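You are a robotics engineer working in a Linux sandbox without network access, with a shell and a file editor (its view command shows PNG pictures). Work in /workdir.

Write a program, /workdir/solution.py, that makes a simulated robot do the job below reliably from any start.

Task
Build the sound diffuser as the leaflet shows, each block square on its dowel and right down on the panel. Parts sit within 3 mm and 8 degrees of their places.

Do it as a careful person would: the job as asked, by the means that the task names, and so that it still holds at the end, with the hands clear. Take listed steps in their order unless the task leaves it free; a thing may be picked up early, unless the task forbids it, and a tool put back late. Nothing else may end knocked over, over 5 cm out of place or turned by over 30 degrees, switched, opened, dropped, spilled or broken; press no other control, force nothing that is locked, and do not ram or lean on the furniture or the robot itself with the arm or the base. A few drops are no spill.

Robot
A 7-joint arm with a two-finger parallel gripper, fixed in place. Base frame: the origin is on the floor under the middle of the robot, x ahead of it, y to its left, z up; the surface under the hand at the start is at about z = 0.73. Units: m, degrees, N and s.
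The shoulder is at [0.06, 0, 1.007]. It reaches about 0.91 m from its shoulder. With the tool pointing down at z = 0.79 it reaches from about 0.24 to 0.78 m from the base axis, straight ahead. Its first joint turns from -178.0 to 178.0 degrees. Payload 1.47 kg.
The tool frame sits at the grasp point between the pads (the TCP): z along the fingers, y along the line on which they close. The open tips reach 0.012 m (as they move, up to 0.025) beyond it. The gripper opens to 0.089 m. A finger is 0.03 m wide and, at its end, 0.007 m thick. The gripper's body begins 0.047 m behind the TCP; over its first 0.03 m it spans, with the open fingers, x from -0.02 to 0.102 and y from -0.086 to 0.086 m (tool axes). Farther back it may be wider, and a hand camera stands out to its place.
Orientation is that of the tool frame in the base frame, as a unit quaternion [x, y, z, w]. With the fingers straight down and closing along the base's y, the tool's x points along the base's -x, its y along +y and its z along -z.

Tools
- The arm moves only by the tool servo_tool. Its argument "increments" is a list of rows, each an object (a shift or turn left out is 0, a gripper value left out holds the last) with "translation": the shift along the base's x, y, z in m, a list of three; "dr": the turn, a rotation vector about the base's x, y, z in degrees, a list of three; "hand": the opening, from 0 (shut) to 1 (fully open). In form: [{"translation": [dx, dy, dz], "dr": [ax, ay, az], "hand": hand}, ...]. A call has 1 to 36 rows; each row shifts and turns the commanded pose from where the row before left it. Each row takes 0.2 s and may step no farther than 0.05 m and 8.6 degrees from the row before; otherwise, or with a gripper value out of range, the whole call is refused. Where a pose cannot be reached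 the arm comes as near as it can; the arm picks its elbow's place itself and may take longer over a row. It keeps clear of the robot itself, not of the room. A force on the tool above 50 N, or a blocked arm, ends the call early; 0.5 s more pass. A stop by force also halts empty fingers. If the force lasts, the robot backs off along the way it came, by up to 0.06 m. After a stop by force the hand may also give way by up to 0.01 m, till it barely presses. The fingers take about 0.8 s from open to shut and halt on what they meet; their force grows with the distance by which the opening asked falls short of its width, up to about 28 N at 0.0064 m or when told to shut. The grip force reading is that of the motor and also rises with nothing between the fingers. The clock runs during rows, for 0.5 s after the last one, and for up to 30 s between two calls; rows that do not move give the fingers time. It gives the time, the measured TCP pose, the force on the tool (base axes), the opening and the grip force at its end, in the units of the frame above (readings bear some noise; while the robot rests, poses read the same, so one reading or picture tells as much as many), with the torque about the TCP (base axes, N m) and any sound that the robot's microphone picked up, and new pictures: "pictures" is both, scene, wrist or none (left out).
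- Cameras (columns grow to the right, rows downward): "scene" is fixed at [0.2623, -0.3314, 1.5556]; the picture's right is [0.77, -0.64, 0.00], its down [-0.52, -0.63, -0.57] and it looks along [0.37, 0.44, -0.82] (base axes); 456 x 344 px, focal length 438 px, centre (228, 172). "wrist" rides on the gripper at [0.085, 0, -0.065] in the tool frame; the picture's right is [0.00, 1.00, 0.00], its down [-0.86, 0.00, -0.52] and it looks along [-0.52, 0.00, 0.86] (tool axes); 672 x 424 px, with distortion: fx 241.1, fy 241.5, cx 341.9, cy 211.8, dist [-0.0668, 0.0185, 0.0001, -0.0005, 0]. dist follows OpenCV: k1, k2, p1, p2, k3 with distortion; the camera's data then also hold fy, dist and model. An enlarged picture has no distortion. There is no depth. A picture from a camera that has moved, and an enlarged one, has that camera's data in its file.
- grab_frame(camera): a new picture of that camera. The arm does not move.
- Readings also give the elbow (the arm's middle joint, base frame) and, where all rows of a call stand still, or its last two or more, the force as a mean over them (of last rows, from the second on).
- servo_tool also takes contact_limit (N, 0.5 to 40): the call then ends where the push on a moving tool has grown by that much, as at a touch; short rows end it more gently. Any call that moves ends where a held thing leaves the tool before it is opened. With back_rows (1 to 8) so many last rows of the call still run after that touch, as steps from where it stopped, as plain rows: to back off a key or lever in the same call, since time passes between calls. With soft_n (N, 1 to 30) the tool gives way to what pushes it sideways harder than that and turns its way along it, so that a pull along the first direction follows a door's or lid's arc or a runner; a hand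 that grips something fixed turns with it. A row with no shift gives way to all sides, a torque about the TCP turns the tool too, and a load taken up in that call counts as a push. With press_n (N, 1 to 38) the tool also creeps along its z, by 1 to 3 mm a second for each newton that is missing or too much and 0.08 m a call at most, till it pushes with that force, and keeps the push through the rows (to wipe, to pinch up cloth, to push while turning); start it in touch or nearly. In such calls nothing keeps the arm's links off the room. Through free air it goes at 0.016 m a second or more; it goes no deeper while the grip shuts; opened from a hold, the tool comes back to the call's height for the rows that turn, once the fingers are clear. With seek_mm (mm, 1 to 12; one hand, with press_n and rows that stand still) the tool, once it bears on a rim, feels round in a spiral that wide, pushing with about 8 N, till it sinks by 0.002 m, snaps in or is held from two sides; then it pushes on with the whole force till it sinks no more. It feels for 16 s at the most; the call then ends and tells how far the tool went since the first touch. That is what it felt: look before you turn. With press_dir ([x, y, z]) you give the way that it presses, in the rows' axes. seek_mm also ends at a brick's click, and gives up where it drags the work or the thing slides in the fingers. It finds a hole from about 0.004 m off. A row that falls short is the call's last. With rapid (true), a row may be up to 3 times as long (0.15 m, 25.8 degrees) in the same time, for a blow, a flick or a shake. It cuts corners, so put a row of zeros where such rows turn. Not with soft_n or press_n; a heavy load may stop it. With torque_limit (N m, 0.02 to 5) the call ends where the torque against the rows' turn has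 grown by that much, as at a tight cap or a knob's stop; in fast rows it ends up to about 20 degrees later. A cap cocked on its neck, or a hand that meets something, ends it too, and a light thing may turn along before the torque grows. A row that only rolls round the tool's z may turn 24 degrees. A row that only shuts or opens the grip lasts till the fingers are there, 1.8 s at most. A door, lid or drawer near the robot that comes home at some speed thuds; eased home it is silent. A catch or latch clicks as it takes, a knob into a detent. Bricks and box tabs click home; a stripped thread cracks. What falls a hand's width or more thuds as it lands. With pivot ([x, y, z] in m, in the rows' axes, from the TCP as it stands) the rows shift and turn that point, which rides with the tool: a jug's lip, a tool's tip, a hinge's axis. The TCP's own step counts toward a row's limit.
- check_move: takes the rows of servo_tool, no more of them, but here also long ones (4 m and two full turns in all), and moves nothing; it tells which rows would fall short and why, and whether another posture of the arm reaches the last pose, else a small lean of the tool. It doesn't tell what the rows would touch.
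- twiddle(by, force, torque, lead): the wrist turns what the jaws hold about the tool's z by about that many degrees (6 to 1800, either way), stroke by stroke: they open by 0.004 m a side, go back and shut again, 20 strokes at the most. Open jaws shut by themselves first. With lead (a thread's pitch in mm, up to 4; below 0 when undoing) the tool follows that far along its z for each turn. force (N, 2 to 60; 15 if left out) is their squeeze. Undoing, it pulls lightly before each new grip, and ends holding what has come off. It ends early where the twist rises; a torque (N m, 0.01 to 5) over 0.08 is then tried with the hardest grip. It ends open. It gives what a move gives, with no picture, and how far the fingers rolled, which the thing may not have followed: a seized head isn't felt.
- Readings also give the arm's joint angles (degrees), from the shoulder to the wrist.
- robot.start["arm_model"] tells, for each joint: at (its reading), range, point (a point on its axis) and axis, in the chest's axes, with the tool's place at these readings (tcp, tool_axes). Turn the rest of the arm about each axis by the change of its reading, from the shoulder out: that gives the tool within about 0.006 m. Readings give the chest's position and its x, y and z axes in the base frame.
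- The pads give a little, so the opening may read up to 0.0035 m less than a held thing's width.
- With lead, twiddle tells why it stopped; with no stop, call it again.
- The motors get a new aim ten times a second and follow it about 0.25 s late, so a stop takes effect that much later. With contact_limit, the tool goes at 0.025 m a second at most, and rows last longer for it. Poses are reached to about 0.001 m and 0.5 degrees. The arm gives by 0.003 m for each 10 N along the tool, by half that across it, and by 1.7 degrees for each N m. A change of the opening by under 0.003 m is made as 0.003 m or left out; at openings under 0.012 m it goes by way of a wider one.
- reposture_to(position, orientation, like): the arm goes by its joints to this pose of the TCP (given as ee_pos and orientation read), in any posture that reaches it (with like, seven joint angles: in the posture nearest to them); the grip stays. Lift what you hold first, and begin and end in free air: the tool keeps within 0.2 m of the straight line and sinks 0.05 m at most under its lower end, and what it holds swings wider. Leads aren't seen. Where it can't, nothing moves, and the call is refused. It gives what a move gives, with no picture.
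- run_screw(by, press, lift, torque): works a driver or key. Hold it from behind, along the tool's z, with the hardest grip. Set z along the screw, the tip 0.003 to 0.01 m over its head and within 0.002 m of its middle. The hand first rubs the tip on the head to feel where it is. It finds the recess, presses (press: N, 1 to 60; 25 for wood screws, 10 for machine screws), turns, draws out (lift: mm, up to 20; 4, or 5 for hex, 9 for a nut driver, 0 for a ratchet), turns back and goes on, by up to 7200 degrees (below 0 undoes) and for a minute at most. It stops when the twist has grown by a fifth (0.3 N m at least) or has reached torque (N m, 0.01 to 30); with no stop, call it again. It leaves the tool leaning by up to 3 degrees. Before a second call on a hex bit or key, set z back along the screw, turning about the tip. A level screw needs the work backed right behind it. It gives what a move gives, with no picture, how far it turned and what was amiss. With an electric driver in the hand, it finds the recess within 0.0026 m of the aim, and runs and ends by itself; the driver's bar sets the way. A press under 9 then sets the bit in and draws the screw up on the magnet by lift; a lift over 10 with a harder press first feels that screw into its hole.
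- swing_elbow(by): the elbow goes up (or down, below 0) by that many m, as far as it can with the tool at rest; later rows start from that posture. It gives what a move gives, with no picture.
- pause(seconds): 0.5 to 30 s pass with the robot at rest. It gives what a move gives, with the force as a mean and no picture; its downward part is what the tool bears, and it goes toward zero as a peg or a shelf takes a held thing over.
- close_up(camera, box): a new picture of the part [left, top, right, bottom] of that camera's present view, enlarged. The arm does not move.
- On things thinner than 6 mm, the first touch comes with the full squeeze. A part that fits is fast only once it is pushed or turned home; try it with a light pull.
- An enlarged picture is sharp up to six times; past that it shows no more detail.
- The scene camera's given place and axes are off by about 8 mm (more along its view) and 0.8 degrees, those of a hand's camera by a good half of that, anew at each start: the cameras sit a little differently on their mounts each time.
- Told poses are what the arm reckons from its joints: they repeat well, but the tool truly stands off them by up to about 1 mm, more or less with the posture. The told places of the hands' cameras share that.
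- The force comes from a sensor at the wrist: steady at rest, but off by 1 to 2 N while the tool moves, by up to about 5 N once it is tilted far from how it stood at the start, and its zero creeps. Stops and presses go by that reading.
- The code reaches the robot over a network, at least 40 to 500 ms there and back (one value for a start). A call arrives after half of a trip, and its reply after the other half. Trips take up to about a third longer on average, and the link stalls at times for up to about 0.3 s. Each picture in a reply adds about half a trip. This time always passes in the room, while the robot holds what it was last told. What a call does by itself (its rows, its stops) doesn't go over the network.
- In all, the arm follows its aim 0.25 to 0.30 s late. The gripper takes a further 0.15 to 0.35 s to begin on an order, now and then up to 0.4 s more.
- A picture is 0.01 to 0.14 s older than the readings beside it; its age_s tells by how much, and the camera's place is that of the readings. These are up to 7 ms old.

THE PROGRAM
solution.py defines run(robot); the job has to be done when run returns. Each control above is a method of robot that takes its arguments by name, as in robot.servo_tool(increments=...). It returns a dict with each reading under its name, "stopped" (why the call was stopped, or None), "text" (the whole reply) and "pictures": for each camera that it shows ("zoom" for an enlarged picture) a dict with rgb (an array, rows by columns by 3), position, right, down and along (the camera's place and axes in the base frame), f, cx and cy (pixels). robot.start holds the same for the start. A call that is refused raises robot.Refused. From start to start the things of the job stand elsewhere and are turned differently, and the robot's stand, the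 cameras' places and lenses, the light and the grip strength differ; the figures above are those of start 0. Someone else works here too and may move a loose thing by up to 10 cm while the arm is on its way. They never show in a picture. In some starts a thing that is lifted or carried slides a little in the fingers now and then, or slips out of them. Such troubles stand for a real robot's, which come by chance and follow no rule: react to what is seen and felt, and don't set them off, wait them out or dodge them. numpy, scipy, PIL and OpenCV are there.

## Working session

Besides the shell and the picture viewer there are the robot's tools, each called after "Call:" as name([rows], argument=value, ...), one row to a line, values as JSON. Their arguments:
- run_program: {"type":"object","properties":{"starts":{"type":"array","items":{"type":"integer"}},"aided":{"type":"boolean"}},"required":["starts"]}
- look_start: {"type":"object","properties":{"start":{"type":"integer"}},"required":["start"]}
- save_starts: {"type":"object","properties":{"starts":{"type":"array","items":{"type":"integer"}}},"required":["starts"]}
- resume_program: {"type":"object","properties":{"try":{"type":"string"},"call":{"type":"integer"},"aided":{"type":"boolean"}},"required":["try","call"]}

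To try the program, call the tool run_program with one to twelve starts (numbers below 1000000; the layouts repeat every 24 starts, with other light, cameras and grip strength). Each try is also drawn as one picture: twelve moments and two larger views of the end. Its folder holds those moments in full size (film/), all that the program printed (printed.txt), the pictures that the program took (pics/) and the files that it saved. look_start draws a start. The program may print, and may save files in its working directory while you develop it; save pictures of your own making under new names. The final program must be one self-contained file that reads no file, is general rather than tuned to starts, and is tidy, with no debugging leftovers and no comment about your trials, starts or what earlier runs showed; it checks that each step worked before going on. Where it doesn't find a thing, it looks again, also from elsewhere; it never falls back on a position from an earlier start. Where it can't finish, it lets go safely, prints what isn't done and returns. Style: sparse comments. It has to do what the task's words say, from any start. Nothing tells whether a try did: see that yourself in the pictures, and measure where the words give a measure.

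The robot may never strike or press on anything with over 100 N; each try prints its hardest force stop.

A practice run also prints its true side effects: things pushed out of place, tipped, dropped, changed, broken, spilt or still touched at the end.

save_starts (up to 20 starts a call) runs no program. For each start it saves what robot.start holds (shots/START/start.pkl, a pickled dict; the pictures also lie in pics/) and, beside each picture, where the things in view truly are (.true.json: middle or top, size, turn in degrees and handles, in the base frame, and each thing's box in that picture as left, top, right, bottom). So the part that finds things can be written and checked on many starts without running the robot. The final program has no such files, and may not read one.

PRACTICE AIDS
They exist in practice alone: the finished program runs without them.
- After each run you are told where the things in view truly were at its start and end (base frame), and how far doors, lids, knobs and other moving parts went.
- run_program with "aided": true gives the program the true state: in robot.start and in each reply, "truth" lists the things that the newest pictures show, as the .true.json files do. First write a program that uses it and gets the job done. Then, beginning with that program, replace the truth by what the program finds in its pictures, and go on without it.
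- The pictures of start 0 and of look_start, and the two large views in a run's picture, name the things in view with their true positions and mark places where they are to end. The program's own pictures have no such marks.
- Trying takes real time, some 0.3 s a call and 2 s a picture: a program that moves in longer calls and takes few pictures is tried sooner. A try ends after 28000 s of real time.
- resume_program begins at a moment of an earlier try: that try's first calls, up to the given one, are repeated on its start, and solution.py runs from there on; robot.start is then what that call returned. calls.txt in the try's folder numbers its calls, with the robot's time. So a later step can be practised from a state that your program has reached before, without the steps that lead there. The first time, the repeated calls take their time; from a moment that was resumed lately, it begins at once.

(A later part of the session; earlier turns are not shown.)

```bash
cd /workdir && ls && ls runs && wc -l src/*.py && cat build.sh && cat dev/drop.py
```

```text
build.sh
dev
pics
runs
shots
solution.py
src
src_016
start0
002_start1
004_start0
005_start0
005_start1
005_start2
005_start3
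006_start0
006_start3
007_start0
008_start24
008_start25
008_start26
008_start28
008_start3
008_start36
008_start37
008_start46
009_start0
010_start0
011_start0
012_start0
012_start3
013_start0
013_start25
013_start3
014_start0
014_start25
014_start3
015_start25
016_start0
016_start25
016_start3
016_start7
017_start0
018_start12
019_start4
020_start5
  141 src/a_geom.py
  214 src/b_view.py
   66 src/c_colour.py
  176 src/d_blocks.py
  133 src/e_arm.py
  657 src/f_job.py
 1387 total
#!/bin/sh
cd /workdir
cat src/*.py > solution.py
[ "$1" = final ] || cat dev/debug.py $1 >> solution.py
python3 -c "import ast;ast.parse(open('solution.py').read())"

# ---- dev-only: drop blocks on purpose while carrying
_RND = np.random.default_rng(); _DROPPED = collections.Counter(); _CHANCE = 0.6
_place = Job.place
def _dplace(s, cell):
    if _DROPPED[cell] == 0 and _RND.random() < _CHANCE:
        _DROPPED[cell] += 1
        around = s.bench.heights_around(cell, 1.5); hover = max(around + [DOWEL]) + 0.008
        target = shifted(s.seat_pose(s.held, cell)[0], UP * (hover + 0.012)); part = _RND.uniform(0.1, 1.15)
        if part > 1:
            s.travel(target); s.go(shifted(target, -UP * 0.012)); s.arm.robot.servo_tool(increments=[{'hand': 0.5}, {}, {}])
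        else:
            s.travel(shifted(s.arm.aim, UP * 0.001)); a = s.arm.aim; s.rise(target[2, 3]); a = s.arm.aim
            d = (target - a)[:3, 3] * (1, 1, 0); n = max(1, int(np.ceil(np.linalg.norm(d) / 0.04))); k = max(0, int(part * n) - 2)
            rows = [{'translation': (d / n).tolist()} for _ in range(min(n, k + 3))] + [{}, {}]; rows[k]['hand'] = 0.5
            s.arm.note(s.arm.robot.servo_tool(increments=rows)); s.arm.aim = s.arm.T
        print('DROPPED', s.held.name, round(part, 2), s.arm.T[:3, 3]); s.held = None
        raise Setback('dropped on purpose')
    _place(s, cell)
Job.place = _dplace
```

```bash
cd /workdir && cat src/a_geom.py src/b_view.py
```

```text
"""Builds the sound diffuser: reads the leaflet's plan, then sets the blocks on their dowels, shortest first."""
import collections
import functools
import itertools

import cv2
import numpy as np
from scipy.optimize import least_squares, linear_sum_assignment
from scipy.spatial.transform import Rotation

SIDE = 0.038
HEIGHT = {'cream': 0.025, 'orange': 0.045, 'teal': 0.065, 'brown': 0.085}  # in the leaflet's order
BOARD = np.array([0.224, 0.200, 0.022])
STRIP = (-0.107, -0.083, 0.096)  # the red label: near edge, far edge, half width
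PITCH, GRID_SHIFT, DOWEL = 0.0395, 0.012, 0.015
CELLS = list(itertools.product(range(4), repeat=2))
TRAY = np.array([0.28, 0.75, 0.0085])
TABLE_Z = 0.73
BLOCK_ROUND, BOARD_ROUND = 0.0007, 0.0015
UP = np.array([0.0, 0.0, 1.0])
DEG = np.pi / 180


# ---------------------------------------------------------------- geometry

def pose(R=np.eye(3), t=(0, 0, 0)):
    T = np.eye(4)
    T[:3, :3], T[:3, 3] = R, t
    return T


def turn(axis, degrees):
    return Rotation.from_euler(axis, degrees, degrees=True).as_matrix()


def level(x, y, z, yaw):
    return pose(turn('z', yaw), (x, y, z))


def shifted(T, by):
    return pose(T[:3, :3], T[:3, 3] + by)


def twist(x):
    return pose(Rotation.from_rotvec(x[3:]).as_matrix(), x[:3])


def aligning(a, b):
    """The least turn that takes one direction to another."""
    return Rotation.from_rotvec(unit(np.cross(a, b)) * np.arccos(np.clip(a @ b, -1, 1))).as_matrix()


def untwist(T):
    return np.r_[T[:3, 3], Rotation.from_matrix(T[:3, :3]).as_rotvec()]


def inv(T):
    return pose(T[:3, :3].T, -T[:3, :3].T @ T[:3, 3])


def between(start, end, part):
    return start @ twist(untwist(inv(start) @ end) * part)


def apply(T, points):
    return np.asarray(points, float) @ T[:3, :3].T + T[:3, 3]


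def unit(v):
    return v / np.maximum(np.linalg.norm(v, axis=-1, keepdims=True), 1e-12)


def yaw_of(T):
    return np.arctan2(T[1, 0], T[0, 0]) / DEG


def wrap(degrees, period=360):
    return (degrees + period / 2) % period - period / 2


def spread(mm, degrees):
    """Standard deviations of a pose."""
    return np.r_[np.ones(3) * mm / 1000, np.ones(3) * degrees * DEG]


def apart(a, b, mm, degrees):
    """The distance between two poses, in steps of this size."""
    return np.linalg.norm(untwist(inv(a) @ b) / spread(mm, degrees))


SIGNS = np.array(list(itertools.product((-1, 1), repeat=3)))


class Box:
    """A cuboid with its pose at its middle."""

    def __init__(self, T, size, name=None):
        self.T, self.size, self.name = T, np.array(size, float), name

    @property
    def at(self):
        return self.T[:3, 3]

    def corners(self, grow=0.0):
        return apply(self.T, SIGNS * (self.size / 2 + grow))

    def moved(self, T):
        return Box(T, self.size, self.name)

    def distance(self, points):
        q = np.abs(apply(inv(self.T), points)) - self.size / 2
        return np.linalg.norm(np.maximum(q, 0), axis=-1) + np.minimum(q.max(-1), 0)

    def hides(self, eye, points, grow=0.0):
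        """Whether the box lies between the eye and each point."""
        back = inv(self.T)
        o = apply(back, eye)
        d = apply(back, points) - o
        d = np.where(np.abs(d) < 1e-9, 1e-9, d)
        half = self.size / 2 + grow
        a, b = (-half - o) / d, (half - o) / d
        enter, leave = np.minimum(a, b).max(-1), np.maximum(a, b).min(-1)
        return (enter < leave) & (enter < 1) & (leave > 0)


def span(x, y, z, frame=np.eye(4)):
    return Box(frame @ pose(t=np.mean([x, y, z], 1)), np.abs(np.diff([x, y, z])[:, 0]))


def block(name, T):
    return Box(T, (SIDE, SIDE, HEIGHT[name]), name)


def board(panel):
    """A panel's pose is that of the middle of its face, with x away from the red label."""
    return Box(panel @ pose(t=(0, 0, -BOARD[2] / 2)), BOARD, 'panel')


def dowel_foot(cell):
    """Rows count from the far edge, columns from the left, as on the leaflet."""
    return np.array([GRID_SHIFT + (1.5 - cell[0]) * PITCH, (1.5 - cell[1]) * PITCH, 0.0])

# ---------------------------------------------------------------- pictures and edge fitting

def told_pose(picture):
    axes = np.array([picture['right'], picture['down'], picture['along']]).T
    return pose(Rotation.from_matrix(axes).as_matrix(), picture['position'])


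class View:
    """An undistorted picture, with the camera's corrected pose."""

    def __init__(self, picture, correction=np.eye(4)):
        self.rgb = picture['rgb'].astype(np.float32)
        self.shape = self.rgb.shape[:2]
        self.f = picture['f']
        self.centre = np.array([picture['cx'], picture['cy']]) - 0.5
        self.told = told_pose(picture)
        self.T = self.told @ correction

    @property
    def eye(self):
        return self.T[:3, 3]

    def project(self, points):
        q = (np.asarray(points) - self.eye) @ self.T[:3, :3]
        return q[..., :2] / np.maximum(q[..., 2:], 1e-3) * self.f + self.centre

    def on_plane(self, uv, z):
        q = (np.asarray(uv, float) - self.centre) / self.f
        rays = np.concatenate([q, np.ones_like(q[..., :1])], -1) @ self.T[:3, :3].T
        return self.eye + rays * (z - self.eye[2]) / np.minimum(rays[..., 2:], -1e-3)

    def contains(self, uv, margin=0):
        return ((uv >= margin) & (uv <= np.array(self.shape[::-1]) - 1 - margin)).all(-1)


def sample(image, uv):
    """Interpolated values at a two-dimensional array of pixel places; 0 outside."""
    return cv2.remap(image, np.ascontiguousarray(uv, np.float32), None, cv2.INTER_LINEAR)


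def box_edges(box, eye, radius, spacing, creases=False):
    """Points on the outline of a rounded box, in its frame, with the way along the edge and the way outward."""
    o = apply(inv(box.T), eye)
    half = box.size / 2 - radius
    found = []
    for k, si, sj in itertools.product(range(3), (-1, 1), (-1, 1)):
        i, j = (k + 1) % 3, (k + 2) % 3
        faces = int(si * o[i] > box.size[i] / 2) + int(sj * o[j] > box.size[j] / 2)
        if faces == 0 or faces == 2 and not creases:
            continue
        n = max(3, int(box.size[k] / spacing))
        p, along, out = np.zeros((3, n, 3))
        p[:, i], p[:, j], p[:, k] = si * half[i], sj * half[j], np.linspace(-1, 1, n) * (half[k] - 0.003)
        along[:, k], out[:, i], out[:, j] = 1, si, sj
        if faces == 1:
            across = unit(np.cross(along, p - o))
            out = across * np.sign((across * out).sum(1, keepdims=True))
        found.append((p + radius * unit(out), along, unit(out), np.full(n, faces == 2)))
    return [np.concatenate(part) for part in zip(*found)]


def rim_edges(panel, view):
    """Points on the edges of the panel, with their noise in pixels; outward leads from white to dark."""
    p, along, out, crease = box_edges(board(panel), view.eye, BOARD_ROUND, 0.004, creases=True)
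    p = p - UP * BOARD[2] / 2
    top, foot = (view.project(apply(panel, p * (1, 1, 0) - UP * z)) for z in (0, BOARD[2]))
    way = unit(view.project(apply(panel, (p + along * 1e-3) * (1, 1, 0))) - top)
    side = np.abs((foot - top)[:, 0] * way[:, 1] - (foot - top)[:, 1] * way[:, 0])
    facing = crease | (p[:, 2] < -BOARD[2] / 2)
    # The two edges of a side face that shows as a narrow strip are hard to tell apart.
    noise = np.where(facing, np.where(side < 5, 6.0, 1.5), 0.7)
    return [part[along[:, 2] == 0] for part in (p, along, out, noise)]


def label_edges():
    near, far, half = STRIP
    p = np.array([(x, y, 0.0003) for x in (near, far) for y in np.arange(0.003 - half, half, 0.004)])
    return p, np.tile((0, 1, 0), (len(p), 1)), np.sign((near + far) / 2 - p) * (1, 0, 0), np.full(len(p), 1.2)


STEP = 0.5  # px between the samples of a profile


def profiles(view, image, T, p, along, out, reach):
    """The image across each edge point, running outward; also the points' pixels and normals."""
    uv = view.project(apply(T, p))
    tangent = unit(view.project(apply(T, p + along * 1e-4)) - uv)
    normal = np.c_[tangent[:, 1], -tangent[:, 0]]
    normal *= np.sign(((view.project(apply(T, p + out * 1e-4)) - uv) * normal).sum(1, keepdims=True))
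    s = np.arange(-round((reach + 3) / STEP), round((reach + 3) / STEP) + 1) * STEP
    line = uv[:, None] + normal[:, None] * s[:, None]
    values = np.mean([sample(image, line + tangent[:, None] * k) for k in (-3, -1.5, 0, 1.5, 3)], 0)
    return values, s, uv, normal, view.contains(line[:, 0], 3) & view.contains(line[:, -1], 3)


def slope(values, sigma=1.0):
    """Change per pixel along each profile."""
    x = np.arange(-6, 7) * STEP
    kernel = x * np.exp(-x ** 2 / (2 * sigma ** 2))
    return cv2.filter2D(values, -1, (kernel / (kernel @ x))[None], borderType=cv2.BORDER_REPLICATE)


def peaks(response, s, reach, allowed=True):
    """Place and height of each row's best peak within reach."""
    inner = response[:, 1:-1]
    top = (inner >= response[:, :-2]) & (inner > response[:, 2:]) & ((np.abs(s) <= reach) & allowed)[..., 1:-1]
    worth = np.where(top, inner * (1 - 0.4 * (s[1:-1] / reach) ** 2), 0)
    k = worth.argmax(1) + 1
    a, b, c = (response[np.arange(len(k)), k + d] for d in (-1, 0, 1))
    return s[k] + STEP * (a - c) / np.minimum(2 * (a - 2 * b + c), -1e-9), np.where(worth.max(1) > 0, b, 0)


Marks = collections.namedtuple('Marks', 'view points pixels normals noise')


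def edge_misses(marks, T):
    """By how many pixels a pose misses the marks, and how that changes with the pose."""
    view, p, pixel, normal, _ = marks
    to_camera = inv(view.T) @ T
    q = apply(to_camera, p)
    g = np.c_[normal, -(normal * q[:, :2]).sum(1) / q[:, 2]] * view.f / q[:, 2:] @ to_camera[:3, :3]
    return ((q[:, :2] / q[:, 2:] * view.f + view.centre - pixel) * normal).sum(1), np.c_[g, np.cross(p, g)]


def solve_pose(marks, T, prior, sigma):
    """Robust fit of a pose to the marks of some views. Returns it, its information matrix and the misses."""
    noise = np.concatenate([m.noise for m in marks])
    for _ in range(8):
        miss, J = (np.concatenate(part) for part in zip(*(edge_misses(m, T) for m in marks)))
        w = 1 / noise ** 2 / (1 + (miss / max(0.4, 2 * np.median(np.abs(miss)))) ** 2)
        info = J.T @ (J * w[:, None])
        off = untwist(inv(prior) @ T)
        T = T @ twist(-np.linalg.solve(info + np.diag(sigma ** -2.0), J.T @ (w * miss) + off / sigma ** 2))
    return T, info, miss


def visible(view, points, boxes, grow=0.002):
    seen = np.ones(len(points), bool)
    for box in boxes:
        seen &= ~box.hides(view.eye, points, grow)
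    return seen


def fit_panel(view, prior, sigma, in_front=(), slack=0.004):
    """Returns the panel's pose, its information matrix, and the share of the edges in sight that agree."""
    image = (view.rgb @ np.float32([0, 0.3, 0.7]) / 255) ** 1.8
    T, info, share = prior, np.zeros((6, 6)), 0.0
    first = slack * view.f / np.linalg.norm(prior[:3, 3] - view.eye)
    for reach in np.geomspace(max(first, 2.5), 2.5, 4):
        parts = [rim_edges(T, view)] + [label_edges()] * bool(reach < 5)
        p, along, out, noise = (np.concatenate(part) for part in zip(*parts))
        values, s, uv, normal, ok = profiles(view, image, T, p, along, out, reach)
        ok &= visible(view, apply(T, p), in_front)
        offset, height = peaks(-slope(values), s, reach)
        good = ok & (height > 0.06 * values.max(1)) & (values.max(1) > 0.45 * np.percentile(values.max(1), 80))
        if good.sum() < 15:
            return prior, np.zeros((6, 6)), 0.0
        pixel = uv + normal * offset[:, None]
        T, info, miss = solve_pose([Marks(view, p[good], pixel[good], normal[good], noise[good])], T, prior, sigma)
        share = ((np.abs(miss) < 0.8) & (noise[good] < 1.5)).sum() / max((ok & (noise < 1.5)).sum(), 40)
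    return T, info, share


def white_of(view):
    """The colour of the white things in the picture: the panel and the leaflet."""
    small = cv2.resize(view.rgb, None, fx=0.25, fy=0.25, interpolation=cv2.INTER_AREA).reshape(-1, 3)
    return np.median(small[small[:, 2] >= np.percentile(small[:, 2], 95)], axis=0)


def find_panel(view, z, near=None):
    """Matches the panel's white margin and red label to the picture. Returns the pose and a match from 0 to 1."""
    cell, pad = 0.003, 58
    x, y, radius = (0.62, 0.1, 0.55) if near is None else (*near[:2, 3], 0.03)
    span = np.arange(-int(radius / cell) - pad, int(radius / cell) + pad + 1) * cell
    xs, ys = np.meshgrid(x + span, y + span, indexing='ij')
    image = cv2.GaussianBlur(view.rgb / white_of(view).astype(np.float32), (0, 0), 1)
    r, g, b = np.moveaxis(sample(image, view.project(np.dstack([xs, ys, np.full_like(xs, z)]))), 2, 0)
    maps = np.dstack([np.clip((b - 0.35) / 0.3, 0, 1), np.clip((r - 2 * g + b) / (r + 0.05) * 3 - 0.3, 0, 1)])
    grid = np.stack(np.meshgrid(*[np.arange(-pad, pad + 1) * cell] * 2, indexing='ij'), -1)
    best = (0.0, None)
    for yaw in np.arange(-180, 180, 3) if near is None else yaw_of(near) + np.arange(-3, 4, 1.5):
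        u, v = np.moveaxis(grid @ turn('z', yaw)[:2, :2], 2, 0)
        outside = np.maximum(np.abs(u) - BOARD[0] / 2, np.abs(v) - BOARD[1] / 2)
        margin = (outside < 0) & (outside > -0.015) & (u > STRIP[1])
        around = (outside > 0) & (outside < 0.015)
        label = (u > STRIP[0]) & (u < STRIP[1]) & (np.abs(v) < STRIP[2])
        template = np.dstack([0.7 * (margin / margin.sum() - around / around.sum()), 0.3 * label / label.sum()])
        _, match, _, (j, i) = cv2.minMaxLoc(cv2.matchTemplate(maps, template.astype(np.float32), cv2.TM_CCORR))
        if best[1] is None or match > best[0]:
            best = match, level(xs[i + pad, 0], ys[0, j + pad], z, yaw)
    return best[1], best[0]


def sight_panel(view, near, in_front=()):
    """Fits the panel where its pose is known only to a centimetre or two."""
    guess = max((find_panel(view, near[2, 3] + dz, near) for dz in (0, -0.007, 0.007, -0.014, 0.014)), key=lambda g: g[1])
    return fit_panel(view, guess[0], spread(20, 2), in_front, slack=0.005)


def calibrate(sightings, panel, height_mm):
    """The camera's correction and the panel's pose, from (told camera pose, panel as seen, information)."""
    weights = [np.linalg.inv(np.linalg.cholesky(np.linalg.inv(info + np.diag(spread(20, 2) ** -2.0))
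                                                + np.diag(spread(0.4, 0.1) ** 2))) for _, _, info in sightings]

    def misses(x):
        back = inv(panel @ twist(x[6:]))
        seen = [w @ untwist(back @ told @ twist(x[:6]) @ T) for (told, T, _), w in zip(sightings, weights)]
        return np.concatenate(seen + [x[:6] / spread((5, 5, 10), 0.5),
                                      x[6:] / spread((30, 30, height_mm), (0.2, 0.2, 10))])

    x = least_squares(misses, np.zeros(12), x_scale=1e-3, loss='soft_l1', f_scale=2).x
    return twist(x[:6]), panel @ twist(x[6:])
```

```bash
cd /workdir && cat src/c_colour.py src/d_blocks.py src/e_arm.py
```

```text
# ---------------------------------------------------------------- colours and the leaflet

# Typical shades against the panel's white: log(r/g), log(g/b), log(g).
PALETTE = {
    'cream': [(0.08, 0.18, 0.0), (0.13, 0.23, -0.7), (0.17, 0.29, -1.4)],
    'orange': [(0.43, 0.43, -0.45), (0.50, 0.65, -0.9), (0.56, 0.95, -1.2), (0.55, 0.58, -2.0)],
    'teal': [(-0.50, 0.0, -0.5), (-0.68, 0.0, -1.3), (-0.35, 0.02, -2.0), (-0.17, 0.05, -2.0)],
    'brown': [(0.20, 0.12, -1.0), (0.33, 0.25, -1.4), (0.38, 0.32, -2.0), (0.22, 0.14, -2.2)],
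    'mat': [(-0.04, -0.11, -1.1), (-0.01, -0.06, -1.8)],
    'table': [(-0.21, 0.12, -0.6), (-0.18, 0.13, -1.2)],
    'white': [(0.0, 0.01, 0.0), (0.04, 0.06, -0.7)],
    'red': [(1.3, -0.05, -1.6), (0.7, -0.07, -0.8), (0.25, -0.08, -0.2)],
    'black': [(0.02, 0.02, -2.2)],
}
KIND = {name: k for k, name in enumerate(PALETTE)}
ALIKE = {'cream': ['cream', 'orange'], 'orange': ['orange', 'brown'], 'teal': ['teal', 'table', 'black'],
         'brown': ['brown', 'black', 'orange', 'cream']}  # what a block may look like in deep shade or glare


def shades(rgb, white):
    r, g, b = np.moveaxis(np.log(cv2.GaussianBlur(rgb, (0, 0), 1) / white + 0.03), 2, 0)
    return np.dstack([r - g, g - b, g]).astype(np.float32)


def classify(shade):
    """The index in PALETTE of each pixel's colour."""
    weights = np.float32([1, 1, 0.15])
    samples = np.concatenate(list(PALETTE.values())).astype(np.float32) * weights
    kinds = np.repeat(np.arange(len(PALETTE)), [len(v) for v in PALETTE.values()])
    return kinds[(shade * weights @ samples.T - (samples ** 2).sum(1) / 2).argmax(-1)]


def quads(mask):
    """The four-cornered patches of a mask, with their corners clockwise."""
    for contour in cv2.findContours(mask, cv2.RETR_LIST, cv2.CHAIN_APPROX_SIMPLE)[0]:
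        hull = cv2.convexHull(contour)
        corners = cv2.approxPolyDP(hull, 0.04 * cv2.arcLength(hull, True), True)
        if len(corners) == 4 and cv2.contourArea(contour) > max(900, 0.85 * cv2.contourArea(hull)):
            yield corners[:, 0].astype(np.float32)


def read_plan(view, white):
    """The leaflet's view from above as {cell: colour}: a 4 by 4 grid with the red label below it."""
    shade = shades(view.rgb, white)
    kinds = classify(shade)
    square = np.float32([(0, 0), (4, 0), (4, 4), (0, 4)])
    inside = np.float32(list(itertools.product(np.linspace(0.25, 0.75, 6), repeat=2)))
    below = np.float32(list(itertools.product(np.linspace(0.2, 3.8, 12), np.linspace(4.1, 5.0, 10))))

    def values(image, points, warp):
        u, v = cv2.perspectiveTransform(points[None], warp)[0].round().astype(int).T
        return image[v.clip(0, view.shape[0] - 1), u.clip(0, view.shape[1] - 1)]

    for limit in np.arange(0.12, 0.36, 0.03):
        mask = (np.hypot(shade[..., 0], shade[..., 1]) > limit) & (kinds != KIND['red'])
        mask = cv2.morphologyEx(mask.astype(np.uint8), cv2.MORPH_CLOSE, np.ones((3, 3)))
        for corners, k in itertools.product(quads(cv2.morphologyEx(mask, cv2.MORPH_OPEN, np.ones((5, 5)))), range(4)):
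            warp = cv2.getPerspectiveTransform(square, np.roll(corners, k, 0))
            votes = {cell: np.bincount(values(kinds, inside + np.float32(cell[::-1]), warp), minlength=4)[:4]
                     for cell in itertools.product(range(4), repeat=2)}
            plan = {cell: list(HEIGHT)[v.argmax()] for cell, v in votes.items() if v.max() > 0.75 * len(inside)}
            labelled = (values(kinds, below, warp) == KIND['red']).mean() > 0.15
            if labelled and sorted(plan.values()) == sorted(list(HEIGHT) * 4):
                return plan
    return None

# ---------------------------------------------------------------- finding blocks

EDGES = np.array([(a, b) for a, b in itertools.combinations(range(8), 2) if (SIGNS[a] != SIGNS[b]).sum() == 1])
MIDDLES = SIGNS[EDGES].mean(1)
FLANKS = np.cross(np.diff(SIGNS[EDGES], axis=1)[:, 0], MIDDLES) / 2  # which way round each face runs along an edge
FLAT, FREE = spread((4, 4, 0), (0, 0, 12)), spread(5, 12)
STANDING = turn('z', [[0], [22], [45], [67]])
LYING = turn('yz', [(90, yaw) for yaw in np.arange(0, 180, 22.5)])


def outline_sums(view, running, poses, size):
    """For many poses of a box: the sum of an image within its outline, from its running sums along the rows."""
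    uv = view.project(SIGNS * size / 2 @ poses[:, :3, :3].transpose(0, 2, 1) + poses[:, None, :3, 3])
    eye = (view.eye - poses[:, :3, 3])[:, None] @ poses[:, :3, :3]
    sense = ((eye * MIDDLES > size / 2) * MIDDLES * FLANKS).sum(-1)
    a, b = uv[:, EDGES[:, 0]], uv[:, EDGES[:, 1]]
    line = (a[:, :, None] + (b - a)[:, :, None] * np.linspace(0.05, 0.95, 10)[:, None]).reshape(len(poses), -1, 2)
    middle = np.dstack([np.broadcast_to(uv[..., :1].mean(1), line.shape[:2]), line[..., 1]])
    ends = [sample(running, (q - (0.5, 0)).clip((-1, -1), (view.shape[1] - 1, view.shape[0]))) for q in (line, middle)]
    return (sense * (b - a)[..., 1] * (ends[0] - ends[1]).reshape(len(poses), -1, 10).mean(2)).sum(1)


def outline(view, box, grow=0.0):
    return cv2.convexHull(view.project(box.corners(grow)).astype(np.float32))


def paint(view, boxes, grow=0.0):
    mask = np.zeros(view.shape, np.uint8)
    for box in boxes:
        if ((box.corners(grow) - view.eye) @ view.T[:3, 2]).min() > 0.005:
            cv2.fillConvexPoly(mask, (outline(view, box, grow) * 8).astype(np.int32), 1, shift=3)
    return mask > 0


def in_front_of(view, box, others):
    """The boxes that may hide a part of this one. What it rests on doesn't count, even where the two overlap a little."""
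    points = np.r_[box.corners(), apply(box.T, MIDDLES * box.size / 2)]

    def behind(other):
        local = apply(inv(other.T), np.r_[box.corners(), [view.eye]])
        beyond = np.c_[local, -local] - np.tile(other.size / 2, 2)
        face = beyond[:-1].min(0).argmax()
        return beyond[:-1, face].min() > -0.01 and beyond[-1, face] > 0

    return [other for other in others if other.hides(view.eye, points).any() and not behind(other)]


class Evidence:
    """What some views say for and against one more block of a colour, given the boxes that are known."""

    def __init__(self, views, name, known, near=None):
        self.views, self.name, self.size = views, name, np.array([SIDE, SIDE, HEIGHT[name]])
        self.known, self.mine, self.running = known, [], []
        for view in views:
            mine = view.kinds == KIND[name]
            weight = np.where(mine, 1.0, np.where(view.kinds < len(HEIGHT), -0.25 if near is None else -1.0, -1.0))
            weight[mine & paint(view, [b for b in known if b.name == name], 0.001) | view.hidden] = 0
            weight[view.kinds == KIND['black']] = 0
            if near is None:
                weight[(weight == -0.25) & paint(view, [b for b in known if b.name in HEIGHT])] = 0
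            else:
                weight[paint(view, in_front_of(view, near, known), 0.001)] = 0
            self.mine.append(np.float32(weight > 0))
            self.running.append([np.float32(w.cumsum(1)) for w in (weight, weight > 0, weight != 0)])

    def sums(self, poses, which, grow=0.0):
        return sum(outline_sums(v, r[which], poses, self.size + 2 * grow) for v, r in zip(self.views, self.running))

    def merit(self, poses):
        """How well the colour fills each outline, less how far it spills over."""
        area, wider = self.sums(poses, 2), self.sums(poses, 2, 0.005)
        spill = (self.sums(poses, 1, 0.005) - self.sums(poses, 1)) / np.maximum(wider - area, 50)
        scale = np.median([view.f / np.linalg.norm(poses[:, :3, 3] - view.eye, axis=1) for view in self.views], axis=0)
        least = 0.6 * SIDE * min(self.size) * scale ** 2
        return self.sums(poses, 0) / np.maximum(area, least) - spill

    def refine(self, T, sigma, rounds=7, count=120):
        """Random search for the best pose near T; sigma is in the base's axes."""
        random = np.random.default_rng(0)
        for k in range(rounds):
            steps = random.normal(size=(count, 6)) * sigma * 0.12 ** (k / rounds)
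            steps[0] = 0
            poses = np.tile(T, (count, 1, 1))
            poses[:, :3, :3] = Rotation.from_rotvec(steps[:, 3:]).as_matrix() @ T[:3, :3]
            poses[:, :3, 3] += steps[:, :3]
            T = poses[self.sums(poses, 0).argmax()]
        return T

    def search(self, poses, sigma):
        """The best of many poses, refined, and its merit."""
        likely = np.zeros(len(poses), bool)
        for view, mine in zip(self.views, self.mine):
            uv = view.project(poses[:, :3, 3])
            u, v = uv[view.contains(uv)].round().astype(int).T
            likely[view.contains(uv)] |= cv2.blur(mine, (15, 15))[v, u] > 0.3
        poses = poses[likely]
        for box in self.known:
            poses = poses[box.distance(poses[:, :3, 3]) > 0.7 * min(self.size) / 2]
        if not len(poses):
            return None, 0.0
        merits = np.concatenate([self.merit(poses[k:k + 2000]) for k in range(0, len(poses), 2000)])
        T = self.refine(poses[merits.argmax()], sigma)
        return T, self.merit(T[None])[0]


def has_colour(view, names):
    return np.isin(view.kinds, [KIND[name] for name in names])


def support(views, box, others, colours):
    """The share of a block's outline that is in plain sight, and the share of that which has its colour."""
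    best = seen = agree = 0
    for view in views:
        covered = view.hidden | has_colour(view, ['black']) | paint(view, in_front_of(view, box, others))
        mask = paint(view, [box], -0.001) & ~covered
        best = max(best, mask.sum() / max(cv2.contourArea(outline(view, box, -0.001)), 1))
        seen += mask.sum()
        agree += has_colour(view, colours)[mask].sum()
    return best, agree / max(seen, 1)


Fit = collections.namedtuple('Fit', 'box share score')  # share of the outline that fits; length that fits less the rest


def fit_block(views, box, sigma, others=(), slack=0.003):
    """Fits a block to its edges; sigma is in its own axes."""
    images = [np.dstack([view.rgb, has_colour(view, ALIKE[box.name])]).astype(np.float32) for view in views]
    T = box.T
    for part in np.linspace(0, 1, 4):
        marks, notes, in_sight = [], [], 0
        for view, image in zip(views, images):
            scale = view.f / np.linalg.norm(box.at - view.eye)
            reach = max(slack * scale, 2.5) ** (1 - part) * max(0.0005 * scale, 2) ** part
            p, along, out, crease = box_edges(box.moved(T), view.eye, BLOCK_ROUND, 0.002, creases=True)
            values, s, uv, normal, ok = profiles(view, image, T, p, along, out, reach)
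            ok &= visible(view, apply(T, p), [*others, *view.hand], 0.0)
            change = np.linalg.norm(slope(values[..., :3]), axis=2) / (cv2.blur(values[..., :3].mean(2), (9, 1)) + 20)
            offset, height = peaks(change, s, reach, np.roll(cv2.blur(values[..., 3], (7, 1)), 6, 1) > 0.4)
            good = ok & (height > 0.025)
            pixel, noise = uv + normal * offset[:, None], np.where(crease, 0.0015, 0.0006) * scale
            marks.append(Marks(view, p[good], pixel[good], normal[good], noise[good]))
            length = np.linalg.norm(np.cross(along, unit(p - apply(inv(T), view.eye))), axis=1)
            notes.append(np.c_[np.full(len(p), max(0.0004 * scale, 0.8)), length, length * ~crease][good])
            in_sight += length[ok & ~crease].sum()
        limit, length, on_outline = np.concatenate(notes).T
        if len(limit) < 12:
            return Fit(box, 0.0, -in_sight)
        T, _, miss = solve_pose(marks, T, box.T, sigma)
    fits = np.abs(miss) < limit
    return Fit(box.moved(T), on_outline @ fits / max(in_sight, 25), (length + on_outline) @ fits - in_sight)


def fit_freely(views, box, others):
    """Fits a block that may stand, lie or lean."""
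    evidence = Evidence(views, box.name, others, near=box)
    starts = [box.T] + [pose(R, box.at) for R in (*STANDING[::2], *LYING[::2])]
    rough = np.array([evidence.refine(evidence.refine(T, 2 * FREE), FREE / 2) for T in starts])
    best = rough[np.argsort(-evidence.sums(rough, 0))[:3]]
    best = [*best] + [evidence.refine(best[0] @ pose(turn(axis, 90)), FREE / 3) for axis in 'xy']
    fits = [fit_block(views, box.moved(T), spread(3, 6), others) for T in best]
    return max(fits, key=lambda fit: fit.share + evidence.merit(fit.box.T[None])[0])


def hole_contrast(views, box, others):
    """How much the middle of a block's lower end stands out, as a hole does; None if no view shows that end."""
    rings = turn('z', np.arange(0, 360, 15)[:, None])[:, :, 0] * np.array([0.0015, 0.003, 0.008, 0.011])[:, None, None]
    points = apply(box.T, rings - UP * box.size[2] / 2)
    contrasts = []
    for view in views:
        uv = view.project(points)
        facing = unit(points[0, 0] - view.eye) @ box.T[:3, 2] > 0.2
        if facing and view.contains(uv).all() and visible(view, points[:2].reshape(-1, 3), [*others, *view.hand], 0.0).all():
            grey = np.log(sample(view.rgb.mean(2), uv) + 5)
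            contrasts.append(np.abs(grey[:2] - np.median(grey[2:])).mean())
    return np.median(contrasts) if contrasts else None

# ---------------------------------------------------------------- the arm

OPENING = 0.0889
SHOULDER = np.array([0.06, 0.0, 1.007])
POSTURE = [20, 10, -15, 100, 0, 60, 0]


class Setback(Exception):
    """A step that did not work; the job goes on from a fresh look."""


def tool_axes(yaw, lean):
    """Fingers down with the camera on the far side, the tips leaning away from the robot."""
    return turn('z', yaw) @ turn('y', -lean) @ turn('x', 180)


def tip_reach(width):
    return 0.025 - 0.013 * (max(width - 0.02, 0) / 0.069) ** 2


def gripper(width):
    """The gripper as boxes in the tool frame."""
    tip, half = tip_reach(width), width / 2
    parts = [span((-0.028, 0.028), (-0.051, 0.051), z) for z in ((-0.08, -0.047), (-0.15, -0.08))]
    parts.append(span((-0.055, -0.028), (-0.02, 0.02), (-0.12, -0.08)))
    for side in (-1, 1):
        joint = np.array([0, side * (half + 0.009), tip - 0.046])
        elbow = np.array([0, side * (0.047 + 0.7 * half), np.interp(width, (0.038, 0.06, 0.089), (-0.048, -0.054, -0.070))])
        slant = np.arctan2(*(elbow - joint)[:0:-1]) / DEG
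        parts += [span((-0.015, 0.015), side * (half + np.array([0, 0.007])), (tip - 0.010, tip)),
                  span((-0.015, 0.015), side * (half + np.array([0, 0.014])), (-0.047, tip - 0.009)),
                  Box(pose(turn('x', slant), (joint + elbow) / 2), (0.014, np.linalg.norm(elbow - joint) + 0.01, 0.012))]
    return parts


CAMERA = span((0.074, 0.108), (-0.014, 0.014), (-0.095, -0.059))
WRIST = span((-0.05, 0.05), (-0.05, 0.05), (-0.29, -0.14))


def skin(boxes, spacing=0.006):
    """Points on the surfaces of boxes."""
    points = []
    for box in boxes:
        grid = np.stack(np.meshgrid(*[np.linspace(-1, 1, int(s / spacing) + 2) for s in box.size]), -1).reshape(-1, 3)
        points.append(apply(box.T, grid[np.abs(grid).max(1) == 1] * box.size / 2))
    return np.concatenate(points)


@functools.lru_cache(None)
def gripper_skin(width):
    points = skin(gripper(width) + [CAMERA])
    return np.r_[points[points[:, 2] > -0.1], skin([WRIST], 0.02)]


def clearance(points, boxes, most=0.03):
    low, high = points.min(0) - most, points.max(0) + most
    near = [b for b in boxes if (b.corners().max(0) > low).all() and (b.corners().min(0) < high).all()]
    return min([most] + [b.distance(points).min() for b in near])


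def strain(T):
    """A cost for tool poses that stretch or fold the arm too far, or straighten its wrist."""
    wrist = T[:3, 3] - 0.247 * T[:3, 2] - SHOULDER
    along = wrist @ T[:3, 2]
    stretch = np.hypot(np.linalg.norm(wrist - along * T[:3, 2]) - 0.076, along)
    outward = unit(wrist[:2]) @ T[:2, 2]
    return 6000 * max(0, stretch - 0.63, 0.24 - stretch) + 100 * max(0, outward - 0.62)


class Arm:
    """Keeps the measured pose T and the commanded pose aim, to which the rows add."""

    def __init__(self, robot):
        self.robot = robot
        self.note(robot.start)
        self.aim, self.pressed = self.T, False
        camera = robot.start['pictures']['wrist']
        self.mount, self.focal, self.centre = inv(self.T) @ told_pose(camera), camera['f'], (camera['cx'], camera['cy'])

    def note(self, reply):
        self.T = pose(Rotation.from_quat(reply['orientation']).as_matrix(), reply['ee_pos'])
        self.width, self.reply = reply['width'], reply
        return reply['stopped']

    def move(self, target, step=0.04, width=None, **options):
        """Goes straight to a pose. Returns why it was stopped, if it was."""
        start = self.aim
        shift = target[:3, 3] - start[:3, 3]
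        swing = Rotation.from_matrix(target[:3, :3] @ start[:3, :3].T).as_rotvec(degrees=True)
        n = max(1, int(np.ceil(max(np.linalg.norm(shift) / step, np.linalg.norm(swing) / 7))))
        rows = [{'translation': (shift / n).tolist(), 'dr': (swing / n).tolist()} for _ in range(n)] + [{}, {}]
        if width is not None:
            rows[0]['hand'] = min(1.0, width / OPENING)
        for k in range(0, len(rows), 36):
            stopped = self.note(self.robot.servo_tool(increments=rows[k:k + 36], **options))
            if stopped:
                part = (self.T - start)[:3, 3] @ shift / max(shift @ shift, 1e-9)
                self.aim = between(start, target, part) if "row's line" in stopped else self.T
                return stopped
        # The commanded pose creeps away from the sum of the rows; the readings scatter about it.
        self.aim = target if options else between(target, self.T, 1.0 if self.pressed else 0.25)
        self.pressed &= bool(options)
        return None

    def press(self):
        """Pushes straight down while giving way sideways, so that a chamfer can guide the held block."""
        stopped = self.note(self.robot.servo_tool(increments=[{}] * 15, press_n=6, press_dir=[0, 0, -1], soft_n=1))
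        self.aim, self.pressed = self.T, True
        return stopped

    def settle(self):
        """Waits till the joints, which stick and slip, have come to rest."""
        for _ in range(4):
            before = self.T
            self.note(self.robot.pause(seconds=0.5))
            if np.linalg.norm((self.T - before)[:3, 3]) < 0.0002:
                return

    def jaws(self, width):
        self.note(self.robot.servo_tool(increments=[{'hand': min(1.0, width / OPENING)}, {}]))

    def reposture(self, T):
        quaternion = Rotation.from_matrix(T[:3, :3]).as_quat().tolist()
        self.note(self.robot.reposture_to(position=T[:3, 3].tolist(), orientation=quaternion, like=POSTURE))
        self.aim = T

    def wound_up(self):
        joints = self.reply['joint angles']
        return abs(joints[2]) > 50 or abs(joints[4]) > 70 or joints[5] < 5 or abs(joints[6]) > 150

    def picture(self, box):
        return self.robot.close_up(camera='wrist', box=list(box))['pictures']['zoom']
```

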